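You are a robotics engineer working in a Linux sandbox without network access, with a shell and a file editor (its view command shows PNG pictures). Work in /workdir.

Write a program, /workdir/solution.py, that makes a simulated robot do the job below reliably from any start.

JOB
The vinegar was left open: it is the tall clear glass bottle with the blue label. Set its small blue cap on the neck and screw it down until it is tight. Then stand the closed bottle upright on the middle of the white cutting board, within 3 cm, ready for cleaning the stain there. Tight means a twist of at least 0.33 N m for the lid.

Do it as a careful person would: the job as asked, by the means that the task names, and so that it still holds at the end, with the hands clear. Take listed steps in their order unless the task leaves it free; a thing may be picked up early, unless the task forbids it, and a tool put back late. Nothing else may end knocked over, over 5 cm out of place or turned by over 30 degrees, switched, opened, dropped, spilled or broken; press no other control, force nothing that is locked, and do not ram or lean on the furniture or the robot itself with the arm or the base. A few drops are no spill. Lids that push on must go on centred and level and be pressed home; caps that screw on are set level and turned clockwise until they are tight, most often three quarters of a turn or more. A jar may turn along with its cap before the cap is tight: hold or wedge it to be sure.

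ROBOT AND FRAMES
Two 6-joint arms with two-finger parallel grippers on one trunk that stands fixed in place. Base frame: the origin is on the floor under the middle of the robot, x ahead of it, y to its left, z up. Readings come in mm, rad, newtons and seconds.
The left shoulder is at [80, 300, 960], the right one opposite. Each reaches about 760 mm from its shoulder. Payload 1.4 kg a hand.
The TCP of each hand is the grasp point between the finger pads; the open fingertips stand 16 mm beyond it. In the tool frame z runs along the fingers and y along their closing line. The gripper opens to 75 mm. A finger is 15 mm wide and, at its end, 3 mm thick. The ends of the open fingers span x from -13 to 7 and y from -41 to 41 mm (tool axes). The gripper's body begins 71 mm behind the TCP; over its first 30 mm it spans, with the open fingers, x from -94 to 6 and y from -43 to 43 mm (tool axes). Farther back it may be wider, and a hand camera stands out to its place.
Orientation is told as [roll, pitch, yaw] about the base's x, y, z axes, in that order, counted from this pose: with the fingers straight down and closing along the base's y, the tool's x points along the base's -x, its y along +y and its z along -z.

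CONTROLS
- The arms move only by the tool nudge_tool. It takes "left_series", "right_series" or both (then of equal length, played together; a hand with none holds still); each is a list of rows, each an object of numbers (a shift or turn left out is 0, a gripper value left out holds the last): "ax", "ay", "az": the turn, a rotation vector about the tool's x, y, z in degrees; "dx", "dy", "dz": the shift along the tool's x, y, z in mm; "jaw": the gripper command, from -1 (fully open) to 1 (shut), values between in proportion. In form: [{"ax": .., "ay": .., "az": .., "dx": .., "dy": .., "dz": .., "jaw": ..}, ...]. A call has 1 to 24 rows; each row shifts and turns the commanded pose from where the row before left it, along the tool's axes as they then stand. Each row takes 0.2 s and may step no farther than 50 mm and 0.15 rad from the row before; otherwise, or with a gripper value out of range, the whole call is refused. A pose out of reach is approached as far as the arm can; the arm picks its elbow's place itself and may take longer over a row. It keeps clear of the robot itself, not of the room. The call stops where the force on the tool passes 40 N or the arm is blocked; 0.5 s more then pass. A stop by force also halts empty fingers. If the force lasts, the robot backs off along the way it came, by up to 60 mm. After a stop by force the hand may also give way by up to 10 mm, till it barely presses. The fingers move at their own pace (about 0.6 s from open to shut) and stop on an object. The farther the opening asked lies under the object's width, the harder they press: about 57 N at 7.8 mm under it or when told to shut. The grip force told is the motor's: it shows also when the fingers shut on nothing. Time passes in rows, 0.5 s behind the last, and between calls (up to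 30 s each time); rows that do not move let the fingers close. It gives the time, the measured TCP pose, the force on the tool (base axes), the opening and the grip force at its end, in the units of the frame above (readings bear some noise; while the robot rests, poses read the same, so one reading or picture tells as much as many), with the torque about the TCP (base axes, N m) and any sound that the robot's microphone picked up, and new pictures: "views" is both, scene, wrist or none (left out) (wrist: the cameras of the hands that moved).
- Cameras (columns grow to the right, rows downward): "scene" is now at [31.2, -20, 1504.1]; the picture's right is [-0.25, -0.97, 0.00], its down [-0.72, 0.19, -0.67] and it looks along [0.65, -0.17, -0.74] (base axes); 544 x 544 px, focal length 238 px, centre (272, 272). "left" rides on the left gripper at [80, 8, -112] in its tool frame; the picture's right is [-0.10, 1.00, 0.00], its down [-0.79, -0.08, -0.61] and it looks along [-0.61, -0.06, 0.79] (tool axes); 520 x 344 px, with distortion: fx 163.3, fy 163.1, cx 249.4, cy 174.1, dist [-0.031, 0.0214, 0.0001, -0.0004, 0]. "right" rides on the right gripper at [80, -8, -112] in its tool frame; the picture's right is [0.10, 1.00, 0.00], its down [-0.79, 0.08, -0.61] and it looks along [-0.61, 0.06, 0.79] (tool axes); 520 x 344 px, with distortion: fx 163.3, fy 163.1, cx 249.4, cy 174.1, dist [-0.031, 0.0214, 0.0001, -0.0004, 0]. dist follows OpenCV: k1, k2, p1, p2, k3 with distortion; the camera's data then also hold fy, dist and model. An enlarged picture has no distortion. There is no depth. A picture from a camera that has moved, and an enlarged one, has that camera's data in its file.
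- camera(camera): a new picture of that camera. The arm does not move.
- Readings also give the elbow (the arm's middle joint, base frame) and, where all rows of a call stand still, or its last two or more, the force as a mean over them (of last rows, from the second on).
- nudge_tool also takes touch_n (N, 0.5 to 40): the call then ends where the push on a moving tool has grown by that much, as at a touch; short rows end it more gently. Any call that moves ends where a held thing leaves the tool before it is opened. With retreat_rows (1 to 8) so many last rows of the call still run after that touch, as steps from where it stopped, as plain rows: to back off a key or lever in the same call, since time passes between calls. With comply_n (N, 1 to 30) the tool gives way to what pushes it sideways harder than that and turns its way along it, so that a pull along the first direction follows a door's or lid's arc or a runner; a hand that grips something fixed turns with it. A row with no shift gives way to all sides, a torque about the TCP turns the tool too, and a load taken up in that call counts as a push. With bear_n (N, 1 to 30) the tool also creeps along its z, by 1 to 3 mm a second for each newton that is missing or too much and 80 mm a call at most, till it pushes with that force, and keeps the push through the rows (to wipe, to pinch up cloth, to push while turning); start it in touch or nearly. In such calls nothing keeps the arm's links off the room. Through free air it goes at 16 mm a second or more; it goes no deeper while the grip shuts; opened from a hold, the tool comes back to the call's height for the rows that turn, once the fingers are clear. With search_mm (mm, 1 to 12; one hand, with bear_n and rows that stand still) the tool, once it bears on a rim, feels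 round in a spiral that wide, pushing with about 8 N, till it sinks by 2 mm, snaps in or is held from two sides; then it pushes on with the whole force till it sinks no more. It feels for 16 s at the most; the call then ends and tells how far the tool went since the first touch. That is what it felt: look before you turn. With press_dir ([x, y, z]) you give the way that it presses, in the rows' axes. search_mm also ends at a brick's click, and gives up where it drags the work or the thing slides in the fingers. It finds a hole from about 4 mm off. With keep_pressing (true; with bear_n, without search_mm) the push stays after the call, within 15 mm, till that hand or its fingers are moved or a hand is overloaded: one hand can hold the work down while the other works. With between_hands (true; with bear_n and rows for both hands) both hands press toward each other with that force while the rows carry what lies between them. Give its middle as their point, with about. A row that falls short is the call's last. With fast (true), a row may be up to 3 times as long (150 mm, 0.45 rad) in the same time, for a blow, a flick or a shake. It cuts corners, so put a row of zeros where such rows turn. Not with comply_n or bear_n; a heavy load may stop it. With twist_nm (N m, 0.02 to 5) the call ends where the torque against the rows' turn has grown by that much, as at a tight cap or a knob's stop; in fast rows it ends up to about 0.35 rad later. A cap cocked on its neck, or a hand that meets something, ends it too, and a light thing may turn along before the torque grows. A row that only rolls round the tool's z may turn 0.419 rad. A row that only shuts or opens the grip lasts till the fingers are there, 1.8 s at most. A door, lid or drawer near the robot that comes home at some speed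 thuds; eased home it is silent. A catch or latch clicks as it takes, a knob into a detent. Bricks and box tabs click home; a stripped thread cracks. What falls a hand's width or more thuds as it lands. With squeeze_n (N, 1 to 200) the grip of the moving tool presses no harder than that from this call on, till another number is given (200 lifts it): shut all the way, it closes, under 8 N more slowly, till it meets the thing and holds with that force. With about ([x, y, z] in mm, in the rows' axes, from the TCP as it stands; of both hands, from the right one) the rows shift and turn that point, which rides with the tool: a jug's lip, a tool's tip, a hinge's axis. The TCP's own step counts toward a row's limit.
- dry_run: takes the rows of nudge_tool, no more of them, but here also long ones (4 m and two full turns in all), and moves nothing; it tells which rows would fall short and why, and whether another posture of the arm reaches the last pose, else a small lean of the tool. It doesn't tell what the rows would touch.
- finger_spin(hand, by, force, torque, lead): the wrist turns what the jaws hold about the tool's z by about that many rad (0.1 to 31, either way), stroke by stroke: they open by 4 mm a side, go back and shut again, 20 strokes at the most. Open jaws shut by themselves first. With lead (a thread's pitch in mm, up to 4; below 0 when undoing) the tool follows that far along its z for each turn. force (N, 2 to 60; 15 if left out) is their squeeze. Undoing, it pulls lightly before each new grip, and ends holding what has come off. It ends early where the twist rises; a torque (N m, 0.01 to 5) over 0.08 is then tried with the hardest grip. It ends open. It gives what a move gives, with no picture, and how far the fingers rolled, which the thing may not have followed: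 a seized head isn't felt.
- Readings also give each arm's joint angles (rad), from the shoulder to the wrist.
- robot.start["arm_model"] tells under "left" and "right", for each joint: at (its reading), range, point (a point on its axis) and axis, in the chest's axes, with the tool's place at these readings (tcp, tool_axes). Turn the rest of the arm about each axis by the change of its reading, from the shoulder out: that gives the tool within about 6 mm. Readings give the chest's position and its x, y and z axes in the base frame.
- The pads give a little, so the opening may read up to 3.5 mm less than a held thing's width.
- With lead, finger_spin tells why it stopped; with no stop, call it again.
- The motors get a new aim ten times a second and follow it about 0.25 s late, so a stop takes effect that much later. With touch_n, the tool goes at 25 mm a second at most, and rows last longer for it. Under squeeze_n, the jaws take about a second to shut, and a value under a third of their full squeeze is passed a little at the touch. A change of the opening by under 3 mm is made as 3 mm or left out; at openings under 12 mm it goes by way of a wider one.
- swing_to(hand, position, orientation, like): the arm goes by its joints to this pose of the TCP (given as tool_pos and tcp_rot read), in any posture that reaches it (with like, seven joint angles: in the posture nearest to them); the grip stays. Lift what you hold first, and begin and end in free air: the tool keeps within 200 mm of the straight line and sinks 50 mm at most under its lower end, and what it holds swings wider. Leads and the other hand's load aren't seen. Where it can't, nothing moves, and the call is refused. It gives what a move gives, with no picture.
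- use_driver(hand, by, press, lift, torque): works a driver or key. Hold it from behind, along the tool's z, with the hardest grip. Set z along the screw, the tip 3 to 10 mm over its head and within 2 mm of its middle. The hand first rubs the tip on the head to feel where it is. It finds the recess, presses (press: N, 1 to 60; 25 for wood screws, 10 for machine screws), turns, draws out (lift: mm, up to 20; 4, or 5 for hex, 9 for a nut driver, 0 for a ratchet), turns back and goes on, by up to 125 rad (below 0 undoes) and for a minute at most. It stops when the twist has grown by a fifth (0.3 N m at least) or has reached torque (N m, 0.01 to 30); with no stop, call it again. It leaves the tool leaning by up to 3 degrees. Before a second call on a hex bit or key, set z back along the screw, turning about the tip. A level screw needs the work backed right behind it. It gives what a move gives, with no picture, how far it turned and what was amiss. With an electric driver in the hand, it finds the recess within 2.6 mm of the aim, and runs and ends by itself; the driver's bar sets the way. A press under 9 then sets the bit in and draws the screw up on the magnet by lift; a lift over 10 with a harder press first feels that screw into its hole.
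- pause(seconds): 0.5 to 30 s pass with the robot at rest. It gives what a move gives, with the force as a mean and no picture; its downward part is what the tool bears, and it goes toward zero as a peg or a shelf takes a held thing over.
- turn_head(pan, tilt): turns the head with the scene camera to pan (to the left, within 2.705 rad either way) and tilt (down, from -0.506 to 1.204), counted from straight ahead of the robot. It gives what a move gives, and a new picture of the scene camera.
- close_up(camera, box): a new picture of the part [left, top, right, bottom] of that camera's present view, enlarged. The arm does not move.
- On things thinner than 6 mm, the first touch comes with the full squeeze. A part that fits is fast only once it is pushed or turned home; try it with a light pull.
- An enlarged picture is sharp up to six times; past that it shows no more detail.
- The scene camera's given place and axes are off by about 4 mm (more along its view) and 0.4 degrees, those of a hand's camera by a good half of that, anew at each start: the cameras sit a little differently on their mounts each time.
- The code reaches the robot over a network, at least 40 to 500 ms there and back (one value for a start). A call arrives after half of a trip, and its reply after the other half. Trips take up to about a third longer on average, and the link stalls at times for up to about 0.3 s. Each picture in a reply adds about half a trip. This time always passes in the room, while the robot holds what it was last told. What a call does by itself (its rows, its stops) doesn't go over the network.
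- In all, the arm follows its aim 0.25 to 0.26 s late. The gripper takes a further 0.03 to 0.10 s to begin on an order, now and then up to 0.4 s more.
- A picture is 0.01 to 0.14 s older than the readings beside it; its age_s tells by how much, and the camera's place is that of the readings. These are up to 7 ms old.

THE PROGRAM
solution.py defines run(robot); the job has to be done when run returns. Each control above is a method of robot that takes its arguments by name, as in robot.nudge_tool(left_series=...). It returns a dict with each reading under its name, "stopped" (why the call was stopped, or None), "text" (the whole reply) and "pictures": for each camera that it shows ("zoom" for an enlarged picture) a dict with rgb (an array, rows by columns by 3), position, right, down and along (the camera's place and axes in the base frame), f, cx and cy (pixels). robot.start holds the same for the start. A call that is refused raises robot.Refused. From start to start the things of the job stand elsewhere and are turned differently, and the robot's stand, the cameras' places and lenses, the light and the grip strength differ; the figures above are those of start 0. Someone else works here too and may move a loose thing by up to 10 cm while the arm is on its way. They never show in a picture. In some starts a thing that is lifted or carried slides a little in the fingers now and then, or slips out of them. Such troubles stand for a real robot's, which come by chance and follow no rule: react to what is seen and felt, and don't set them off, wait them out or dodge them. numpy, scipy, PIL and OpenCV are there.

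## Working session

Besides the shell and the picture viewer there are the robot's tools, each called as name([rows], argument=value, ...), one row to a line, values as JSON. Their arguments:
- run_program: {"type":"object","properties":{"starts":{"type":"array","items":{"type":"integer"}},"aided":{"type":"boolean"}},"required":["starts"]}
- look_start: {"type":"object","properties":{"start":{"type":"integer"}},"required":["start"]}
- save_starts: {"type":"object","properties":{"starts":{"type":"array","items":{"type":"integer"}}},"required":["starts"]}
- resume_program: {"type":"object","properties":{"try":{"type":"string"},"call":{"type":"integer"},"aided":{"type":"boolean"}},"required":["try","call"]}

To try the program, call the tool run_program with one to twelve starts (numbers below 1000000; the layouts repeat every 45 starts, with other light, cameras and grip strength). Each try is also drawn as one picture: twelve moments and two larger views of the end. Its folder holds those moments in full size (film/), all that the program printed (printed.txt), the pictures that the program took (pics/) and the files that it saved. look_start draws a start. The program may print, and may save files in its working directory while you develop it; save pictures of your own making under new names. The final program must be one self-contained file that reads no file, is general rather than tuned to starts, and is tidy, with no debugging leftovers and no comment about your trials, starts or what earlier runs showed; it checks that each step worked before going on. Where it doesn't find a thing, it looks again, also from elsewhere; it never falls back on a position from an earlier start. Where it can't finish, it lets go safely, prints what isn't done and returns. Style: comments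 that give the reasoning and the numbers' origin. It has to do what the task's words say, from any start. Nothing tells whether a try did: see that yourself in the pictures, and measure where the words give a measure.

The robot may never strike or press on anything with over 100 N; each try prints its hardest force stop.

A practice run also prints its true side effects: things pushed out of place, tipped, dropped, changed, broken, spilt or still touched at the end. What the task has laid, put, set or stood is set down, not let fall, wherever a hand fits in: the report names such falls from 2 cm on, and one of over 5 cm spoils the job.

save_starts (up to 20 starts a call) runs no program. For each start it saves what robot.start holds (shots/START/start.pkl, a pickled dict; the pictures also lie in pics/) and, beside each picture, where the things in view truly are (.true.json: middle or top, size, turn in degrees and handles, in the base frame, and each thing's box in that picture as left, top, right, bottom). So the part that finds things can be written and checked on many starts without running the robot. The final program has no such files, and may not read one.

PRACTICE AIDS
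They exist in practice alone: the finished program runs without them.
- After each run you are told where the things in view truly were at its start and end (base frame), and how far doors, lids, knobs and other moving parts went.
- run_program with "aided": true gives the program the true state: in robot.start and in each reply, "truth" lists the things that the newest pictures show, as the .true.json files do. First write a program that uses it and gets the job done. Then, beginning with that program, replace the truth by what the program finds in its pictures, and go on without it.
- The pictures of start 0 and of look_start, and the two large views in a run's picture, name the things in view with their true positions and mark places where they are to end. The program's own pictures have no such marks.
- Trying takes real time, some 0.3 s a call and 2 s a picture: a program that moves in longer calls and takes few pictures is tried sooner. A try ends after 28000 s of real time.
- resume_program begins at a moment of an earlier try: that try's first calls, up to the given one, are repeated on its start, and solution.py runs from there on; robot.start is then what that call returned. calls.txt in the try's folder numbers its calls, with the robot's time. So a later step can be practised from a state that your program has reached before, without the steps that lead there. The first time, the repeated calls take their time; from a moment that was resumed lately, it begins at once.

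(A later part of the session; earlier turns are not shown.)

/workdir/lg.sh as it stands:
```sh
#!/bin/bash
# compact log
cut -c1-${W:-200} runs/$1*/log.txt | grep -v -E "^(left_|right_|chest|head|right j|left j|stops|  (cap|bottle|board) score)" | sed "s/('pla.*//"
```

View /tmp/m.png

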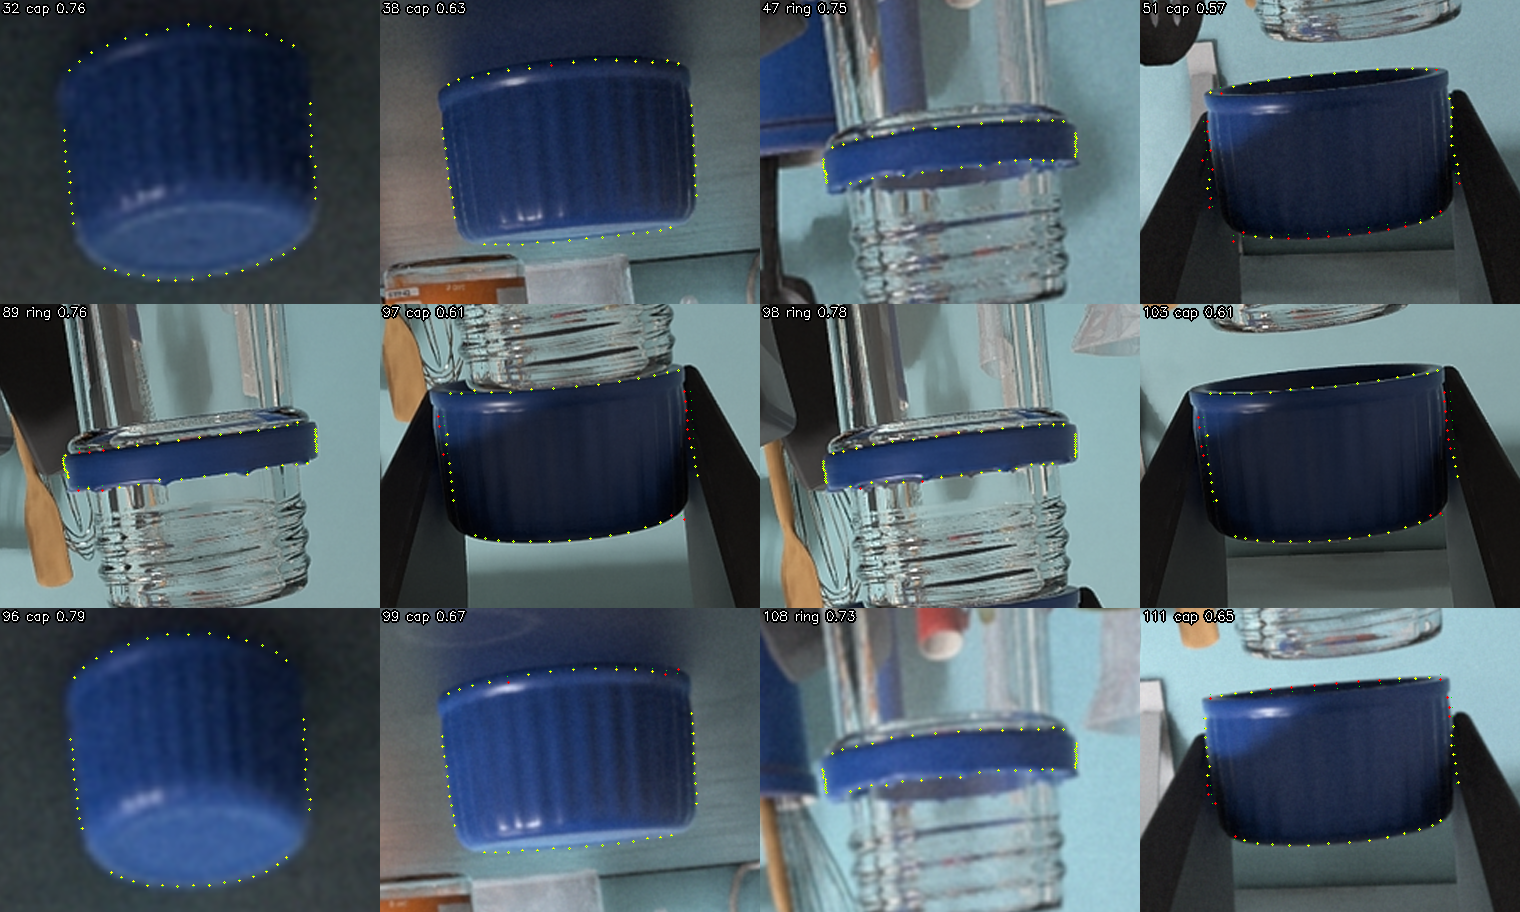

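```bash
cd /workdir && sed -i 's#runs/$1\*/log.txt#runs/$1/log.txt#' lg.sh && for s in 1 7 8; do echo "=== $s"; W=150 ./lg.sh 029_start$s | grep -B13 -A7 -m1 SETBACK; done; echo ==== 3;  W=170 ./lg.sh 029_start3 | tail -n +15
```

```text
=== 1
39 52s l [566. 180. 884.] h0 l65 e [-0.7 -0.5 -1.1] a [0.1 0.1 0. ] ld 0.0 Fz 1.4 Tz 0.01 o 52.0  
40 53s l [566. 181. 863.] h0 l65 e [-1.  -0.1 -1.6] a [0.1 0.1 0.1] ld 0.0 Fz 0.9 Tz 0.03 o 52.0  
grip left 30.8 30.6 [566.2 181.1 863.2] 
42 57s l [562. 180. 895.] h-0 l65 e [ 0.1 -0.8 -0.4] a [ 0.1  0.1 -0.1] ld 0.0 Fz -2.9 Tz 0.0 o 30.8  
   TRUE picked ('con', [545.0, 32.0, 967.0], -80.0, 0) ('lid', [567.0, 179.0, 890.0], -90.0, 0) 
  span 80 15 -55
44 60s l [ 517.  179. 1115.] h-0 l65 e [ 0.2 -1.5 -0.5] a [ 0.1  0.2 -0.2] ld 0.0 Fz -3.6 Tz -0.04 o 30.8  
45 62s l [ 529.   34. 1119.] h-8 l72 e [ 1.8 -0.7 -2.4] a [ 0.2  0.5 -0. ] ld 0.0 Fz -2.7 Tz 0.0 o 30.8  
cal left [0.39 0.13 0.26] [-0.27 -0.29 -0.29 -5.39  1.06  3.04]
  fit 4 ring [ 543.2    34.74 1067.21] [-1.8   2.24  1.21] [0. 0.] 0.75 [1. 1. 1. 1.]
48 64s l [ 538.   32. 1103.] h-8 l72 e [ 0.  -1.6 -3.1] a [0.5 0.6 0.1] ld 0.0 Fz 0.7 Tz 0.05 o 30.8  
49 65s l [ 539.   32. 1103.] h-8 l73 e [ 0.8 -1.1 -2.9] a [0.1 0.3 0.1] ld 0.1 Fz 0.8 Tz 0.02 o 30.8  
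  fit 5 cap [ 537.9    31.12 1098.07] [-3.95 -0.87 -1.51] [-14.72   2.76] 0.57 [0.86 0.2  0.29 0.9 ]
SETBACK the left hand's camera does not show the cap where it should be
   TRUE setback ('con', [545.0, 32.0, 967.0], -80.0, 0) ('lid', [541.0, 28.0, 1099.0], -98.0, 8) 
== CK setback call 52
53 71s l [540. 269. 886.] h-4 l64 e [-1.9 -1.1 -2.4] a [ 0.2  0.5 -0.1] ld 0.1 Fz 2.0 Tz 0.02 o 30.8  
54 72s l [541. 269. 864.] h-3 l65 e [-1.4 -1.4  0.4] a [-0.2  0.2  0.2] ld 0.1 Fz 2.5 Tz 0.01 o 30.8  
55 74s l [541. 268. 863.] h-4 l65 e [ 0.3 -0.8 -0.2] a [-0.  -0.2 -0.2] ld 0.1 Fz 1.2 Tz 0.02 o 30.8  
56 76s l [541. 268. 864.] h-4 l65 e [ 0.3 -0.4  0.2] a [ 0.   0.  -0.1] ld 0.1 Fz -0.7 Tz -0.01 o 30.8  
open left 51.9 [541.4 267.6 863.7] 
=== 7
91 126s l [ 591.   84. 1102.] h-8 l72 e [ 0.9  0.6 -1.7] a [0.2 0.2 0.2] ld 0.1 Fz -3.8 Tz 0.02 o 30.6  
   TRUE above ('con', [589.0, 85.0, 967.0], 128.0, 1) ('lid', [581.0, 85.0, 1098.0], -88.0, 7) 
93 128s l [ 591.   82. 1095.] h-8 l72 e [ 0.3 -1.7  1.7] a [-0.1 -0.2 -0.2] ld 0.1 Fz 4.0 Tz -0.05 o 30.6  
94 131s l [ 597.   81. 1093.] h-8 l72 e [-1.2 -0.7  1.9] a [0.1 0.  0.1] ld 0.1 Fz -1.2 Tz -0.05 o 30.6  
95 134s l [ 598.   81. 1093.] h-7 l65 e [ 3.7 -1.7  8.1] a [-0.2 -1.6  0.2] ld 0.1 Fz 0.4 Tz 0.03 o 30.6  
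  fit 9 cap [ 602.44   80.64 1089.68] [-0.34  0.3  -0.04] [-1.   -0.01] 0.61 [1.   0.7  0.86 0.4 ]
  held [1.34 0.   4.96] cam [ 0.   -1.33  0.  ]
  fit 10 ring [ 601.86   81.04 1063.8 ] [ 2.86 -0.96 -2.2 ] [0. 0.] 0.78 [1.   1.   0.86 1.  ]
  seated? [ 0.54 -0.65 25.88] 1.004866362813911
   TRUE seated ('con', [590.0, 83.0, 967.0], 127.0, 0) ('lid', [588.0, 82.0, 1092.0], -88.0, 1) 
100 138s l [ 599.   79. 1105.] h-8 l66 e [ 0.2 -1.8 -0.7] a [-0.  -0.1 -0.1] ld 0.1 Fz -3.3 Tz -0.03 o 30.6  
101 140s l [ 591.   82. 1103.] h-8 l72 e [ 0.2 -1.3 -2.5] a [ 0.2  0.4 -0.2] ld 0.1 Fz 0.2 Tz -0.04 o 30.6  
  fit 11 cap [ 595.31   80.99 1099.64] [ 0.12 -0.21 -0.32] [-7.88  1.12] 0.61 [1.   0.6  0.86 0.3 ]
SETBACK the left hand's camera does not show the cap where it should be
   TRUE setback ('con', [589.0, 83.0, 967.0], 127.0, 0) ('lid', [582.0, 85.0, 1099.0], -88.0, 7) 
== CK setback call 104
105 146s l [589. 269. 886.] h-3 l65 e [ 0.1 -1.5 -1.3] a [-0.  -0.1 -0.1] ld 0.1 Fz 1.8 Tz 0.03 o 30.6  
106 147s l [589. 270. 862.] h-3 l65 e [ 0.4  0.1 -0.7] a [-0.  -0.1  0.1] ld 0.1 Fz 1.4 Tz 0.02 o 30.6  
107 149s l [589. 269. 862.] h-3 l64 e [-0.2 -1.2  0.1] a [ 0.   0.1 -0.1] ld 0.1 Fz 1.2 Tz 0.03 o 30.6  
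108 151s l [590. 269. 862.] h-3 l65 e [ 0.3 -0.6  0.4] a [-0.  -0.1 -0.1] ld 0.1 Fz 0.0 Tz 0.0 o 30.6  
open left 51.3 [589.6 268.8 862.3] 
=== 8
  fit 7 cap [600.32 268.26 858.96] [ 0.82  0.26 -0.04] [0. 0.] 0.67 [0.79 1.   1.   1.  ]
100 122s l [598. 268. 883.] h-5 l65 e [ 0.9 -0.3 -1.9] a [ 0.2  0.1 -0.1] ld 0.0 Fz 2.5 Tz -0.06 o 51.9  
101 124s l [596. 269. 864.] h-5 l65 e [-1.1  0.8 -1.3] a [-0.   0.5 -0. ] ld 0.0 Fz 3.5 Tz 0.03 o 51.9  
grip left 30.7 28.5 [596.9 268.  864.2] 
103 127s l [592. 269. 893.] h-5 l65 e [-0.7 -0.1 -2.3] a [-0.   0.4  0.1] ld 0.0 Fz -2.5 Tz 0.0 o 30.7  
   TRUE picked ('con', [585.0, 74.0, 966.0], -34.0, 0) ('lid', [586.0, 256.0, 887.0], -84.0, 0) 
  span 80 15 -55
105 130s l [ 547.  274. 1115.] h-5 l64 e [-0.2  1.9 -0.6] a [0.  0.2 0.1] ld 0.0 Fz -2.8 Tz 0.05 o 30.4  
106 132s l [ 577.   84. 1122.] h-8 l73 e [ 1.8 -0.5 -0.5] a [-0.2 -0.2  0.1] ld 0.0 Fz -0.3 Tz -0.09 o 30.4  
cal left [1.27 0.49 0.31] [ 0.12 -0.13 -0.13 -2.4   1.82  1.99]
  fit 8 ring [ 594.06   86.52 1065.09] [ 0.56  4.52 -0.91] [0. 0.] 0.73 [1. 1. 1. 1.]
109 135s l [ 585.   83. 1106.] h-8 l73 e [-1.   0.3 -1.5] a [ 0.1  0.2 -0. ] ld 0.0 Fz 2.2 Tz 0.0 o 30.4  
  fit 9 cap [ 586.38   83.63 1095.32] [-2.15  0.8  -5.67] [-6.34  0.42] 0.65 [0.43 0.7  0.93 0.7 ]
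SETBACK the left hand's camera does not show the cap where it should be
   TRUE setback ('con', [585.0, 74.0, 966.0], -34.0, 0) ('lid', [581.0, 72.0, 1097.0], -87.0, 8) 
== CK setback call 112
STOP time_s: 138.8
stopped in row 15 (right hand): the force on the tool passed its limit at 40 N (the readings are from after the stop); the commanded pose is now the m
==== 3
== CK fetch [ 616.   84. 1066.] call 16
17 25s l [ 592.   95. 1046.] h-21 l93 e [-0.9 -0.4 -0.7] a [0.1 0.3 0. ] ld 0.0 Fz 0.3 Tz 0.04 o 75.1  
cal left [ 0.46 -0.16  0.36] [-0.93  0.09  0.09  1.68 -2.44 -1.87]
  fit 0 ring [ 706.35   44.78 1063.45] [-12.15  -2.72  -2.55] [0. 0.] 0.65 [1. 1. 1. 1.]
20 26s l [ 643.   76. 1048.] h-21 l93 e [-0.6  0.   1.2] a [-0.1  0.1 -0. ] ld 0.0 Fz -0.1 Tz -0.04 o 75.1  
  fit 1 ring [ 718.22   48.39 1065.56] [-0.28  0.89 -0.44] [0. 0.] 0.70 [1. 1. 1. 1.]
23 28s l [ 664.   70. 1048.] h-21 l93 e [-0.2  1.9  0.6] a [0.1 0.1 0.1] ld 0.0 Fz -0.3 Tz 0.03 o 75.1  
24 30s l [ 664.   67. 1046.] h-21 l93 e [-0.5 -1.2 -0.8] a [-0.1  0.2 -0.1] ld -0.0 Fz 0.3 Tz -0.04 o 75.1  
25 32s l [ 721.   48. 1048.] h-21 l93 e [0.6 1.5 1.3] a [-0.  -0.1  0.2] ld -0.0 Fz -0.2 Tz -0.02 o 75.1  
grip left 30.0 51.3 [ 721.4   49.3 1048.9] 
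27 35s l [ 721.   50. 1050.] h-20 l93 e [-0.1  0.3  0.6] a [-0.  -0.1  0. ] ld -0.0 Fz 0.8 Tz -0.02 o 30.0  
   TRUE took bottle ('con', [718.0, 47.0, 967.0], -40.0, 0) ('lid', [670.0, 230.0, 859.0], -90.0, 0) 
29 36s l [ 722.   50. 1056.] h-20 l93 e [ 0.8  0.7 -8.4] a [0.4 0.1 0.2] ld 5.9 Fz -11.4 Tz -0.05 o 29.6  
30 36s l [ 722.   50. 1057.] h-20 l92 e [ 0.7  0.3 -7.2] a [0.4 1.  0. ] ld 6.3 Fz -11.3 Tz 0.04 o 29.2  
31 37s l [ 721.   50. 1058.] h-20 l92 e [-0.3  0.1 -7. ] a [0.6 1.  0. ] ld 6.6 Fz -5.6 Tz 0.01 o 29.2  
32 38s l [ 721.   50. 1059.] h-21 l93 e [-0.4  0.3 -5.6] a [ 0.4  0.7 -0.2] ld 6.9 Fz -10.4 Tz 0.03 o 28.9  
33 39s l [ 721.   49. 1062.] h-21 l93 e [-0.7 -0.6 -2.3] a [ 0.2  0.4 -0.1] ld 7.1 Fz -10.7 Tz -0.05 o 28.9  
34 40s l [ 722.   50. 1066.] h-20 l93 e [ 0.3  0.7 -5.5] a [0.4 0.6 0.3] ld 7.2 Fz -9.7 Tz -0.01 o 28.9  
35 40s l [ 722.   50. 1070.] h-20 l93 e [ 0.3  0.1 -1.1] a [ 0.  -0.1  0. ] ld 7.4 Fz -9.4 Tz 0.04 o 28.9  
   TRUE lifted ('con', [717.0, 44.0, 980.0], -37.0, 3) ('lid', [670.0, 230.0, 859.0], -90.0, 0) 
37 41s l [ 695.   59. 1072.] h-20 l93 e [-0.5  0.   0.7] a [ 0.1 -0.2  0. ] ld 7.5 Fz -5.9 Tz 0.0 o 28.9  
38 42s l [ 670.   69. 1068.] h-20 l93 e [-0.3  0.8 -3.2] a [0.4 0.6 0.1] ld 7.4 Fz -8.1 Tz -0.03 o 28.9  
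39 43s l [ 644.   77. 1072.] h-21 l93 e [-0.6  0.3  0.4] a [ 0.1  0.1 -0. ] ld 7.6 Fz -7.0 Tz 0.01 o 28.9  
40 44s l [ 618.   87. 1072.] h-21 l93 e [-0.7  0.9  0.5] a [0.1 0.2 0.1] ld 7.6 Fz -6.9 Tz -0.03 o 28.9  
   TRUE carried ('con', [613.0, 83.0, 983.0], -37.0, 3) ('lid', [670.0, 230.0, 859.0], -90.0, 0) 
42 45s l [ 619.   87. 1059.] h-21 l93 e [ 0.1  0.9 -3.8] a [ 0.3  0.4 -0. ] ld 7.5 Fz -1.8 Tz -0.01 o 28.9  
43 46s l [ 619.   86. 1054.] h-21 l94 e [ 0.5 -0.1 -0.2] a [-0.  -0.3  0.1] ld 7.5 Fz -4.0 Tz -0.09 o 28.9  
44 46s l [ 620.   86. 1054.] h-21 l95 e [1.2 0.  8.3] a [-0.5 -1.5 -0.1] ld 7.5 Fz -1.7 Tz 0.02 o 28.5  
   TRUE lowered ('con', [615.0, 82.0, 967.0], -37.0, 2) ('lid', [670.0, 230.0, 859.0], -90.0, 0) 
46 47s l [ 621.   87. 1055.] h-21 l94 e [0.7 1.1 3.2] a [-0.1 -0.5  0.1] ld 5.6 Fz -9.9 Tz 0.02 o 28.5  
47 48s l [ 620.   85. 1052.] h-21 l94 e [-0.1 -1.4  0. ] a [ 0.  -0.2 -0.3] ld 3.8 Fz 0.9 Tz 0.04 o 28.5  
48 49s l [ 620.   86. 1052.] h-21 l93 e [ 0.2 -0.3  0.5] a [ 0.  -0.2 -0. ] ld 1.9 Fz -3.0 Tz -0.03 o 28.5  
49 50s l [ 620.   86. 1051.] h-21 l93 e [ 0.4  0.4 -1.2] a [ 0.  -0.  -0.1] ld -0.0 Fz -0.9 Tz 0.05 o 28.5  
50 51s l [ 620.   86. 1051.] h-21 l93 e [-0.1 -0.1  0. ] a [ 0.2  0.  -0.1] ld -0.0 Fz 0.4 Tz 0.06 o 28.5  
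   TRUE set down ('con', [615.0, 81.0, 967.0], -37.0, 2) ('lid', [670.0, 230.0, 859.0], -90.0, 0) 
open left 75.1 [ 620.3   86.3 1050.6] 
53 55s l [ 554.  111. 1057.] h-21 l93 e [-0.5 -0.4 -1.3] a [ 0.1  0.3 -0.1] ld -0.0 Fz -0.3 Tz -0.05 o 75.1  
54 56s l [ 489.  136. 1058.] h-21 l93 e [-0.4  0.3 -1. ] a [ 0.1  0.3 -0.2] ld -0.0 Fz 0.2 Tz 0.01 o 75.1  
55 60s l [320. 401. 977.] h10 l35 e [-0.2  1.2 -2.6] a [-0.1  0.4 -0.2] ld -0.0 Fz -4.4 Tz -0.03 o 75.1  
SURVEY edge 560.0 board (array([ 677.69, -207.26]), np.float64(-0.3839724354387525)) ring [ 613.5   77.5 1066. ] capped False cap [670.5 230.5 859. ]
   TRUE survey ('con', [614.0, 77.0, 966.0], -37.0, 0) ('lid', [670.0, 230.0, 859.0], -90.0, 0)
== CK close call 59
60 69s r [579. -53. 987.] h75 l70 e [ 0.8 -0.5 -1.1] a [-0.   0.2 -0.1] ld 0.0 Fz -2.5 Tz -0.1 o 75.1  
cal right [-0.75  0.43 -0.25] [-0.36 -0.28 -0.28 -5.05 -0.96  1.12]
  fit 2 ring [ 636.31   85.07 1072.37] [22.81  7.57  6.37] [0. 0.] 0.72 [1. 1. 1. 1.]
63 70s r [594.   0. 995.] h75 l71 e [ 0.9 -0.1  7.4] a [ 0.4 -0.6  0.1] ld 0.0 Fz 0.8 Tz 0.07 o 75.1  
64 72s r [593.  -0. 982.] h75 l70 e [-0.  -0.4 -5.5] a [-0.3  0.3 -0. ] ld -0.3 Fz 0.7 Tz -0.02 o 75.1  
65 74s r [594.  -0. 988.] h75 l70 e [ 0.9 -0.3 -0.3] a [ 0.2 -0.  -0.2] ld -0.1 Fz 1.0 Tz 0.03 o 75.1  
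  fit 3 ring [ 615.77   75.57 1067.91] [ 2.27 -1.93  1.91] [0. 0.] 0.74 [0.93 1.   1.   1.  ]
68 75s r [597.  21. 936.] h75 l70 e [-1.2 -0.5 -2.2] a [-0.   0.6  0. ] ld -0.1 Fz 1.0 Tz -0.01 o 75.1  
69 78s r [602.  77. 898.] h76 l68 e [-12.3  -2.  -40.4] a [-0.8  3.8 -0.4] ld -0.1 Fz -3.7 Tz 0.05 o 75.1 MISS 7 
SETBACK the hand did not get round the bottle
   TRUE setback ('con', [613.0, 87.0, 966.0], -61.0, 0) ('lid', [670.0, 230.0, 859.0], -90.0, 0) 
== CK setback call 70
71 79s l [319. 400. 981.] h10 l35 e [-0.8 -0.2  0.9] a [ 0.2 -0.3 -0. ] ld -0.0 Fz 1.8 Tz 0.01 o 75.1  
open right 75.1 [610.1  80.7 919.9] 
73 82s r [591.  13. 942.] h73 l72 e [ 0.3 -0.1 13.9] a [ 0.4 -2.3 -0.4] ld -0.1 Fz -0.7 Tz -0.08 o 75.1  
STOP time_s: 84.3
stopped in row 5 (right hand): the arm was blocked; the commanded pose is now the measured one
```

```bash
cd /workdir; ls; wc -l src/*; cat mk.py; cat src/p0_head.py src/dbg.py src/p1_view.py
```

```text
arm0.py
cal1.py
cal2.py
cam.py
devlib.py
dv.py
e1.py
e2.py
e2r.py
e3r.py
ev.sh
fits.py
g1.py
jl.py
jl2.py
jl3.py
kin.py
lg.sh
manh.py
mk.py
mont.py
ov.py
pics
plan.py
reach.py
reach2.py
runs
sc.py
sc2.py
shots
solution.py
src
src_old
start0
t1.py
t2.py
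tab.py
vis.py
x4.py
x5.py
x6.py
x7.py
x8.py
xm.py
   29 src/dbg.py
   20 src/p0_head.py
  159 src/p1_view.py
  273 src/p2_arm.py
   92 src/p3_scene.py
  480 src/p4_job.py
 1053 total
import sys,pickle
src=''.join(open(f).read() for f in ['src/p0_head.py','src/dbg.py','src/p1_view.py','src/p2_arm.py','src/p3_scene.py','src/p4_job.py'])
if len(sys.argv)>1:
    b=pickle.load(open(f'runs/{sys.argv[1]}/states.pkl','rb'))[sys.argv[2]]
    body=open(sys.argv[3]).read() if len(sys.argv)>3 else 'def go(job): job.work()\n'
    src+='\nSTATE=%r\n'%b+body+'def run(robot):\n    try: go(restore(robot))\n    finally: dump()\n'
open('solution.py','w').write(src); compile(src,'s','exec')
import numpy as np
import cv2
from scipy.ndimage import map_coordinates
from scipy.spatial.transform import Rotation

UP = np.array([0.0, 0.0, 1.0])
FINGERS_DOWN = np.diag([-1.0, 1.0, -1.0])


def turn(rotvec):
    return Rotation.from_rotvec(rotvec).as_matrix()


def rotvec(R):
    return Rotation.from_matrix(R).as_rotvec()


def unit(v):
    return v / np.maximum(np.linalg.norm(v, axis=-1, keepdims=True), 1e-9)


import pickle
np.set_printoptions(precision=2,suppress=True,linewidth=200)
_LOG=open('log.txt','w'); FITS=[]; SCENES=[]; STATES={}; MOVES=[]
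def log(*a): print(*a,file=_LOG,flush=True)
def sounds(r): return [l for l in r['text'].split('\n') if not l.startswith(('time_s','left_','right_','chest','head pan','left joints allow','right joints allow','scene','truth','taken')) and 'picture' not in l] or ''
def movelog(a,p,R,miss):
    MOVES.append(dict(a.rec,q=a.joints(),J=a.as_read.forward(a.joints())[2],p=p))
    p1,R1=a.pose(); r=a.link.reading; z=R1[:,2]
    log(f"{a.link.calls} {r['time_s']:.0f}s {a.side[0]}",p1.round(0),'h%.0f l%.0f'%(np.degrees(np.arctan2(z[1],z[0])),np.degrees(np.arccos(-z[2]))),'e',(p1-p).round(1),'a',np.degrees(rotvec(R1@R.T)).round(1),'ld %.1f'%a.load,'Fz',a.read('ft_force')[2],'Tz',a.read('torque')[2],'o',a.read('opening'),'MISS %.0f'%miss if miss>1 else '',sounds(r))
def tr(link,tag=''):
    if not link.reading.get('truth'): return
    T=link.call('camera',camera='scene')['truth']
    log('   TRUE',tag,*[(o['name'][:3],o['centre'],o['yaw'],o['tilt']) for o in T if o['name'] in('condiment bottle','plastic board') or o['name']=='lid' and o['size'][0]<40])
def pack(v): return dict(v.__dict__,rgb=v.rgb.astype(np.uint8))
def dump():
    pickle.dump(MOVES,open('moves.pkl','wb'))
    pickle.dump([(t,pack(v),*r) for t,v,*r in FITS],open('fits.pkl','wb')); pickle.dump([(t,pack(v)) for t,v in SCENES],open('scenes.pkl','wb'))
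def ck(job,tag):
    arm=lambda a:{k:(v.__dict__ if isinstance(v,Chain) else v) for k,v in a.__dict__.items() if k not in('link','wide','rec')}
    STATES[str(job.link.calls)]=pickle.dumps(dict(calls=job.link.calls,left=arm(job.left),right=arm(job.right),job={k:v for k,v in job.__dict__.items() if k not in('link','left','right')}|{'lifted':None}))
    log('== CK',tag,'call',job.link.calls); pickle.dump(STATES,open('states.pkl','wb'))
def restore(robot):
    s=pickle.loads(STATE); job=Job.__new__(Job); job.__dict__.update(s['job']); job.link=Link(robot); job.link.calls=s['calls']
    for side in('left','right'):
        a=Arm.__new__(Arm); a.__dict__.update(s[side]); a.link=job.link; setattr(job,side,a)
        for k in('as_read','actual'):
            c=Chain.__new__(Chain); c.__dict__=s[side][k]; setattr(a,k,c)
    return job

class View:
    """A picture and its camera. (R, t) takes the camera from where it is read to where it is."""

    def __init__(self, pic, R=np.eye(3), t=np.zeros(3)):
        self.rgb = np.asarray(pic["rgb"], np.float32)
        self.size = np.array(self.rgb.shape[1::-1])
        self.eye = R @ np.array(pic["position"], float) + t
        axes = np.array([pic["right"], pic["down"], pic["along"]], float)
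        self.axes = Rotation.from_matrix(axes).as_matrix() @ R.T
        self.f = np.array([pic["f"], pic.get("fy") or pic["f"]], float)
        self.centre = np.array([pic["cx"], pic["cy"]], float)
        dist = pic.get("dist")
        self.k = None if dist is None else np.array(dist, float)[[0, 1, 4]]

    def _stretch(self, r2):
        return 1 + r2 * (self.k[0] + r2 * (self.k[1] + r2 * self.k[2]))

    def project(self, points):
        X = (np.asarray(points) - self.eye) @ self.axes.T
        d = X[..., :2] / np.maximum(X[..., 2:], 1.0)
        if self.k is not None:
            d = d * self._stretch((d * d).sum(-1, keepdims=True))
        return d * self.f + self.centre

    def rays(self, pixels):
        d = (np.asarray(pixels) - self.centre) / self.f
        if self.k is not None:
            r = np.linspace(0.001, 2.2, 200)
            g = self._stretch(r * r)
            d = d / np.interp(np.linalg.norm(d, axis=-1, keepdims=True), r * g, g)
        return unit(np.concatenate([d, np.ones_like(d[..., :1])], -1) @ self.axes)

    def px_per_mm(self, point):
        return self.f[0] / max((point - self.eye) @ self.axes[2], 1.0)


def sample(image, pixels):
    return map_coordinates(image, [pixels[..., 1] - 0.5, pixels[..., 0] - 0.5], order=1)


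def arc(r, h, start, end, n=14):
    return [(r, a, h) for a in np.radians(np.linspace(start, end, n + 1))]


def flank(r, side, h0, h1, n=10):
    return [(r, side * np.pi / 2, h) for h in np.linspace(h0, h1, n + 1)]


def cap_edges(height):
    """height: of the eye over the cap's middle"""
    top = arc(CT, CH, 115, 245) if height > CH else arc(CT, CH, 65, -65)
    edges = [arc(CB, -CH, -65, 65), flank(CR, 1, -6, 6), top, flank(CR, -1, 6, -6)]
    return edges


def screwed_cap_edges(height):
    return cap_edges(height)[1:]


def ring_edges(height):
    low, high = (RO, RI) if height > 0 else (14.6, RO)
    return [arc(low, -RH, -65, 65), flank(RO, 1, -RH * 0.7, RH * 0.7), arc(high, RH, 65, -65),
            flank(RO, -1, RH * 0.7, -RH * 0.7)]

CT, CH, CB, CR = 14.6, 8.8, 15.6, 15.6
RO, RI, RH = 15.42, 13.7, 2.05


def trace(view, edges, centres, axis=UP):
    """Where the edges of a round thing at each of the centres lie in the picture: points, outward normals"""
    centres = np.atleast_2d(centres)
    to_eye = view.eye - centres
    front = unit(to_eye - (to_eye @ axis)[:, None] * axis)[:, None]
    side = np.cross(axis, front)
    points, normals = [], []
    for edge in edges:
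        r, a, h = np.array(edge).T[..., None]
        u = view.project(centres[:, None] + r * np.cos(a) * front + r * np.sin(a) * side + h * axis)
        d = unit(u[:, 1:] - u[:, :-1])
        points.append((u[:, 1:] + u[:, :-1]) / 2)
        normals.append(np.stack([-d[..., 1], d[..., 0]], -1))
    return points, normals


def blueness(rgb):
    """0 for grey, white and the turquoise wall, 1 for the cap's blue, in light or shade."""
    return np.clip((rgb[..., 2] - rgb[..., 1]) / (rgb[..., 2] + 25) / 0.35, 0, 1)


def search(view, shape, centres, grain, axis=UP, floor=0.0):
    """Scores each centre by how well blue gives way to other colours along all its edges"""
    mid = centres.mean(0)
    sigma = max(0.8, 0.6 * grain * view.px_per_mm(mid))
    rgb = cv2.GaussianBlur(view.rgb, (0, 0), 0.8)
    blue = blueness(rgb) * 0.5 + np.clip((rgb[..., 2] - rgb[..., 1]) / 80, 0, 1) * 0.5
    gy, gx = np.gradient(cv2.GaussianBlur(blue, (0, 0), sigma))
    norm = np.hypot(gx, gy) + 0.06 / sigma
    gx, gy = gx / norm, gy / norm
    edges = [e[::2] for e in shape((view.eye - mid) @ axis)]
    score = np.ones(len(centres))
    for u, n in zip(*trace(view, edges, centres, axis)):
        part = -(sample(gx, u) * n[..., 0] + sample(gy, u) * n[..., 1]).mean(1)
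        score *= np.maximum(part, floor) + 0.05
    return score ** (1 / len(edges))


def frustum(view, near, spread, depth, grain):
    """Places round `near`: across the line of sight in steps of grain"""
    ray = near - view.eye
    a = unit(np.cross(view.axes[1], ray))
    b = unit(np.cross(ray, a))
    s = np.arange(-spread, spread + 0.01, grain)
    step = np.linalg.norm(ray) * grain / 20
    d = np.arange(-np.ceil(depth / step), np.ceil(depth / step) + 0.5) * step
    A, B, D = [g.reshape(-1, 1) for g in np.meshgrid(s, s, d)]
    return view.eye + (ray + A * a + B * b) * (1 + D / np.linalg.norm(ray))


def refine(view, shape, centre, axis=UP, tilt=0.0, reaches=(1.6, 1.0, 0.6, 0.5), dbg=None):
    """Draws the model's edges onto the picture's."""
    scale = view.px_per_mm(centre)
    rgb = cv2.GaussianBlur(view.rgb, (0, 0), max(0.8, 0.15 * scale))
    e1 = unit(np.cross(axis, view.eye - centre))
    e2 = np.cross(axis, e1)
    edges = shape((view.eye - centre) @ axis)

    def lean(x):
        return turn(tilt * (x[3] * e1 + x[4] * e2)) @ axis

    def model(x):
        u, n = trace(view, edges, x[:3], lean(x))
        return np.concatenate(u, 1)[0], np.concatenate(n, 1)[0]

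    x = np.r_[centre, 0, 0]
    for reach in reaches:
        u, n = model(x)
        offs = np.arange(-reach * scale - 1.5, reach * scale + 1.6, 0.25)
        line = u[:, None] + n[:, None] * offs[:, None]
        colour = np.stack([sample(rgb[..., i], line) for i in range(3)], -1)
        drop = colour[:, :-4] - colour[:, 4:]
        inner = blueness(colour[:, :-4])
        bluer = np.maximum(drop[..., 2] - drop[..., 1], 0)
        strength = (bluer + 0.25 * np.linalg.norm(drop, axis=-1) * (inner > 0.3)) * np.exp(-0.5 * (offs[2:-2] / (reach * scale + 1)) ** 2)
        best = strength.argmax(1)
        seen = (best > 0) & (best < strength.shape[1] - 1) & (strength.max(1) > 1.5)
        found = u + n * offs[2:-2][best][:, None]
        for _ in range(4):
            u = model(x)[0]
            miss = ((found - u) * n).sum(1) / scale
            J = np.stack([((model(x + d)[0] - u) * n).sum(1) / scale / 0.01 for d in 0.01 * np.eye(5)], 1)
            w = seen / (1 + (miss / (0.25 * reach + 0.3 / scale)) ** 2) ** 2
            prior = np.diag([1e-4, 1e-4, 1e-4, 0.05, 0.05])
            x = x + np.linalg.solve((J.T * w) @ J + prior, (J.T * w) @ miss - prior[:, 3:] @ x[3:])
    good = seen & (np.abs(miss) < 0.3 + 0.5 / scale)
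    parts = [g.mean() for g in np.split(good, np.cumsum([len(e) - 1 for e in edges])[:-1])]
    if dbg is not None:
        dbg.append((view, u, found, good, miss, [len(e) - 1 for e in edges]))
    return x[:3], lean(x), np.array(parts)
```

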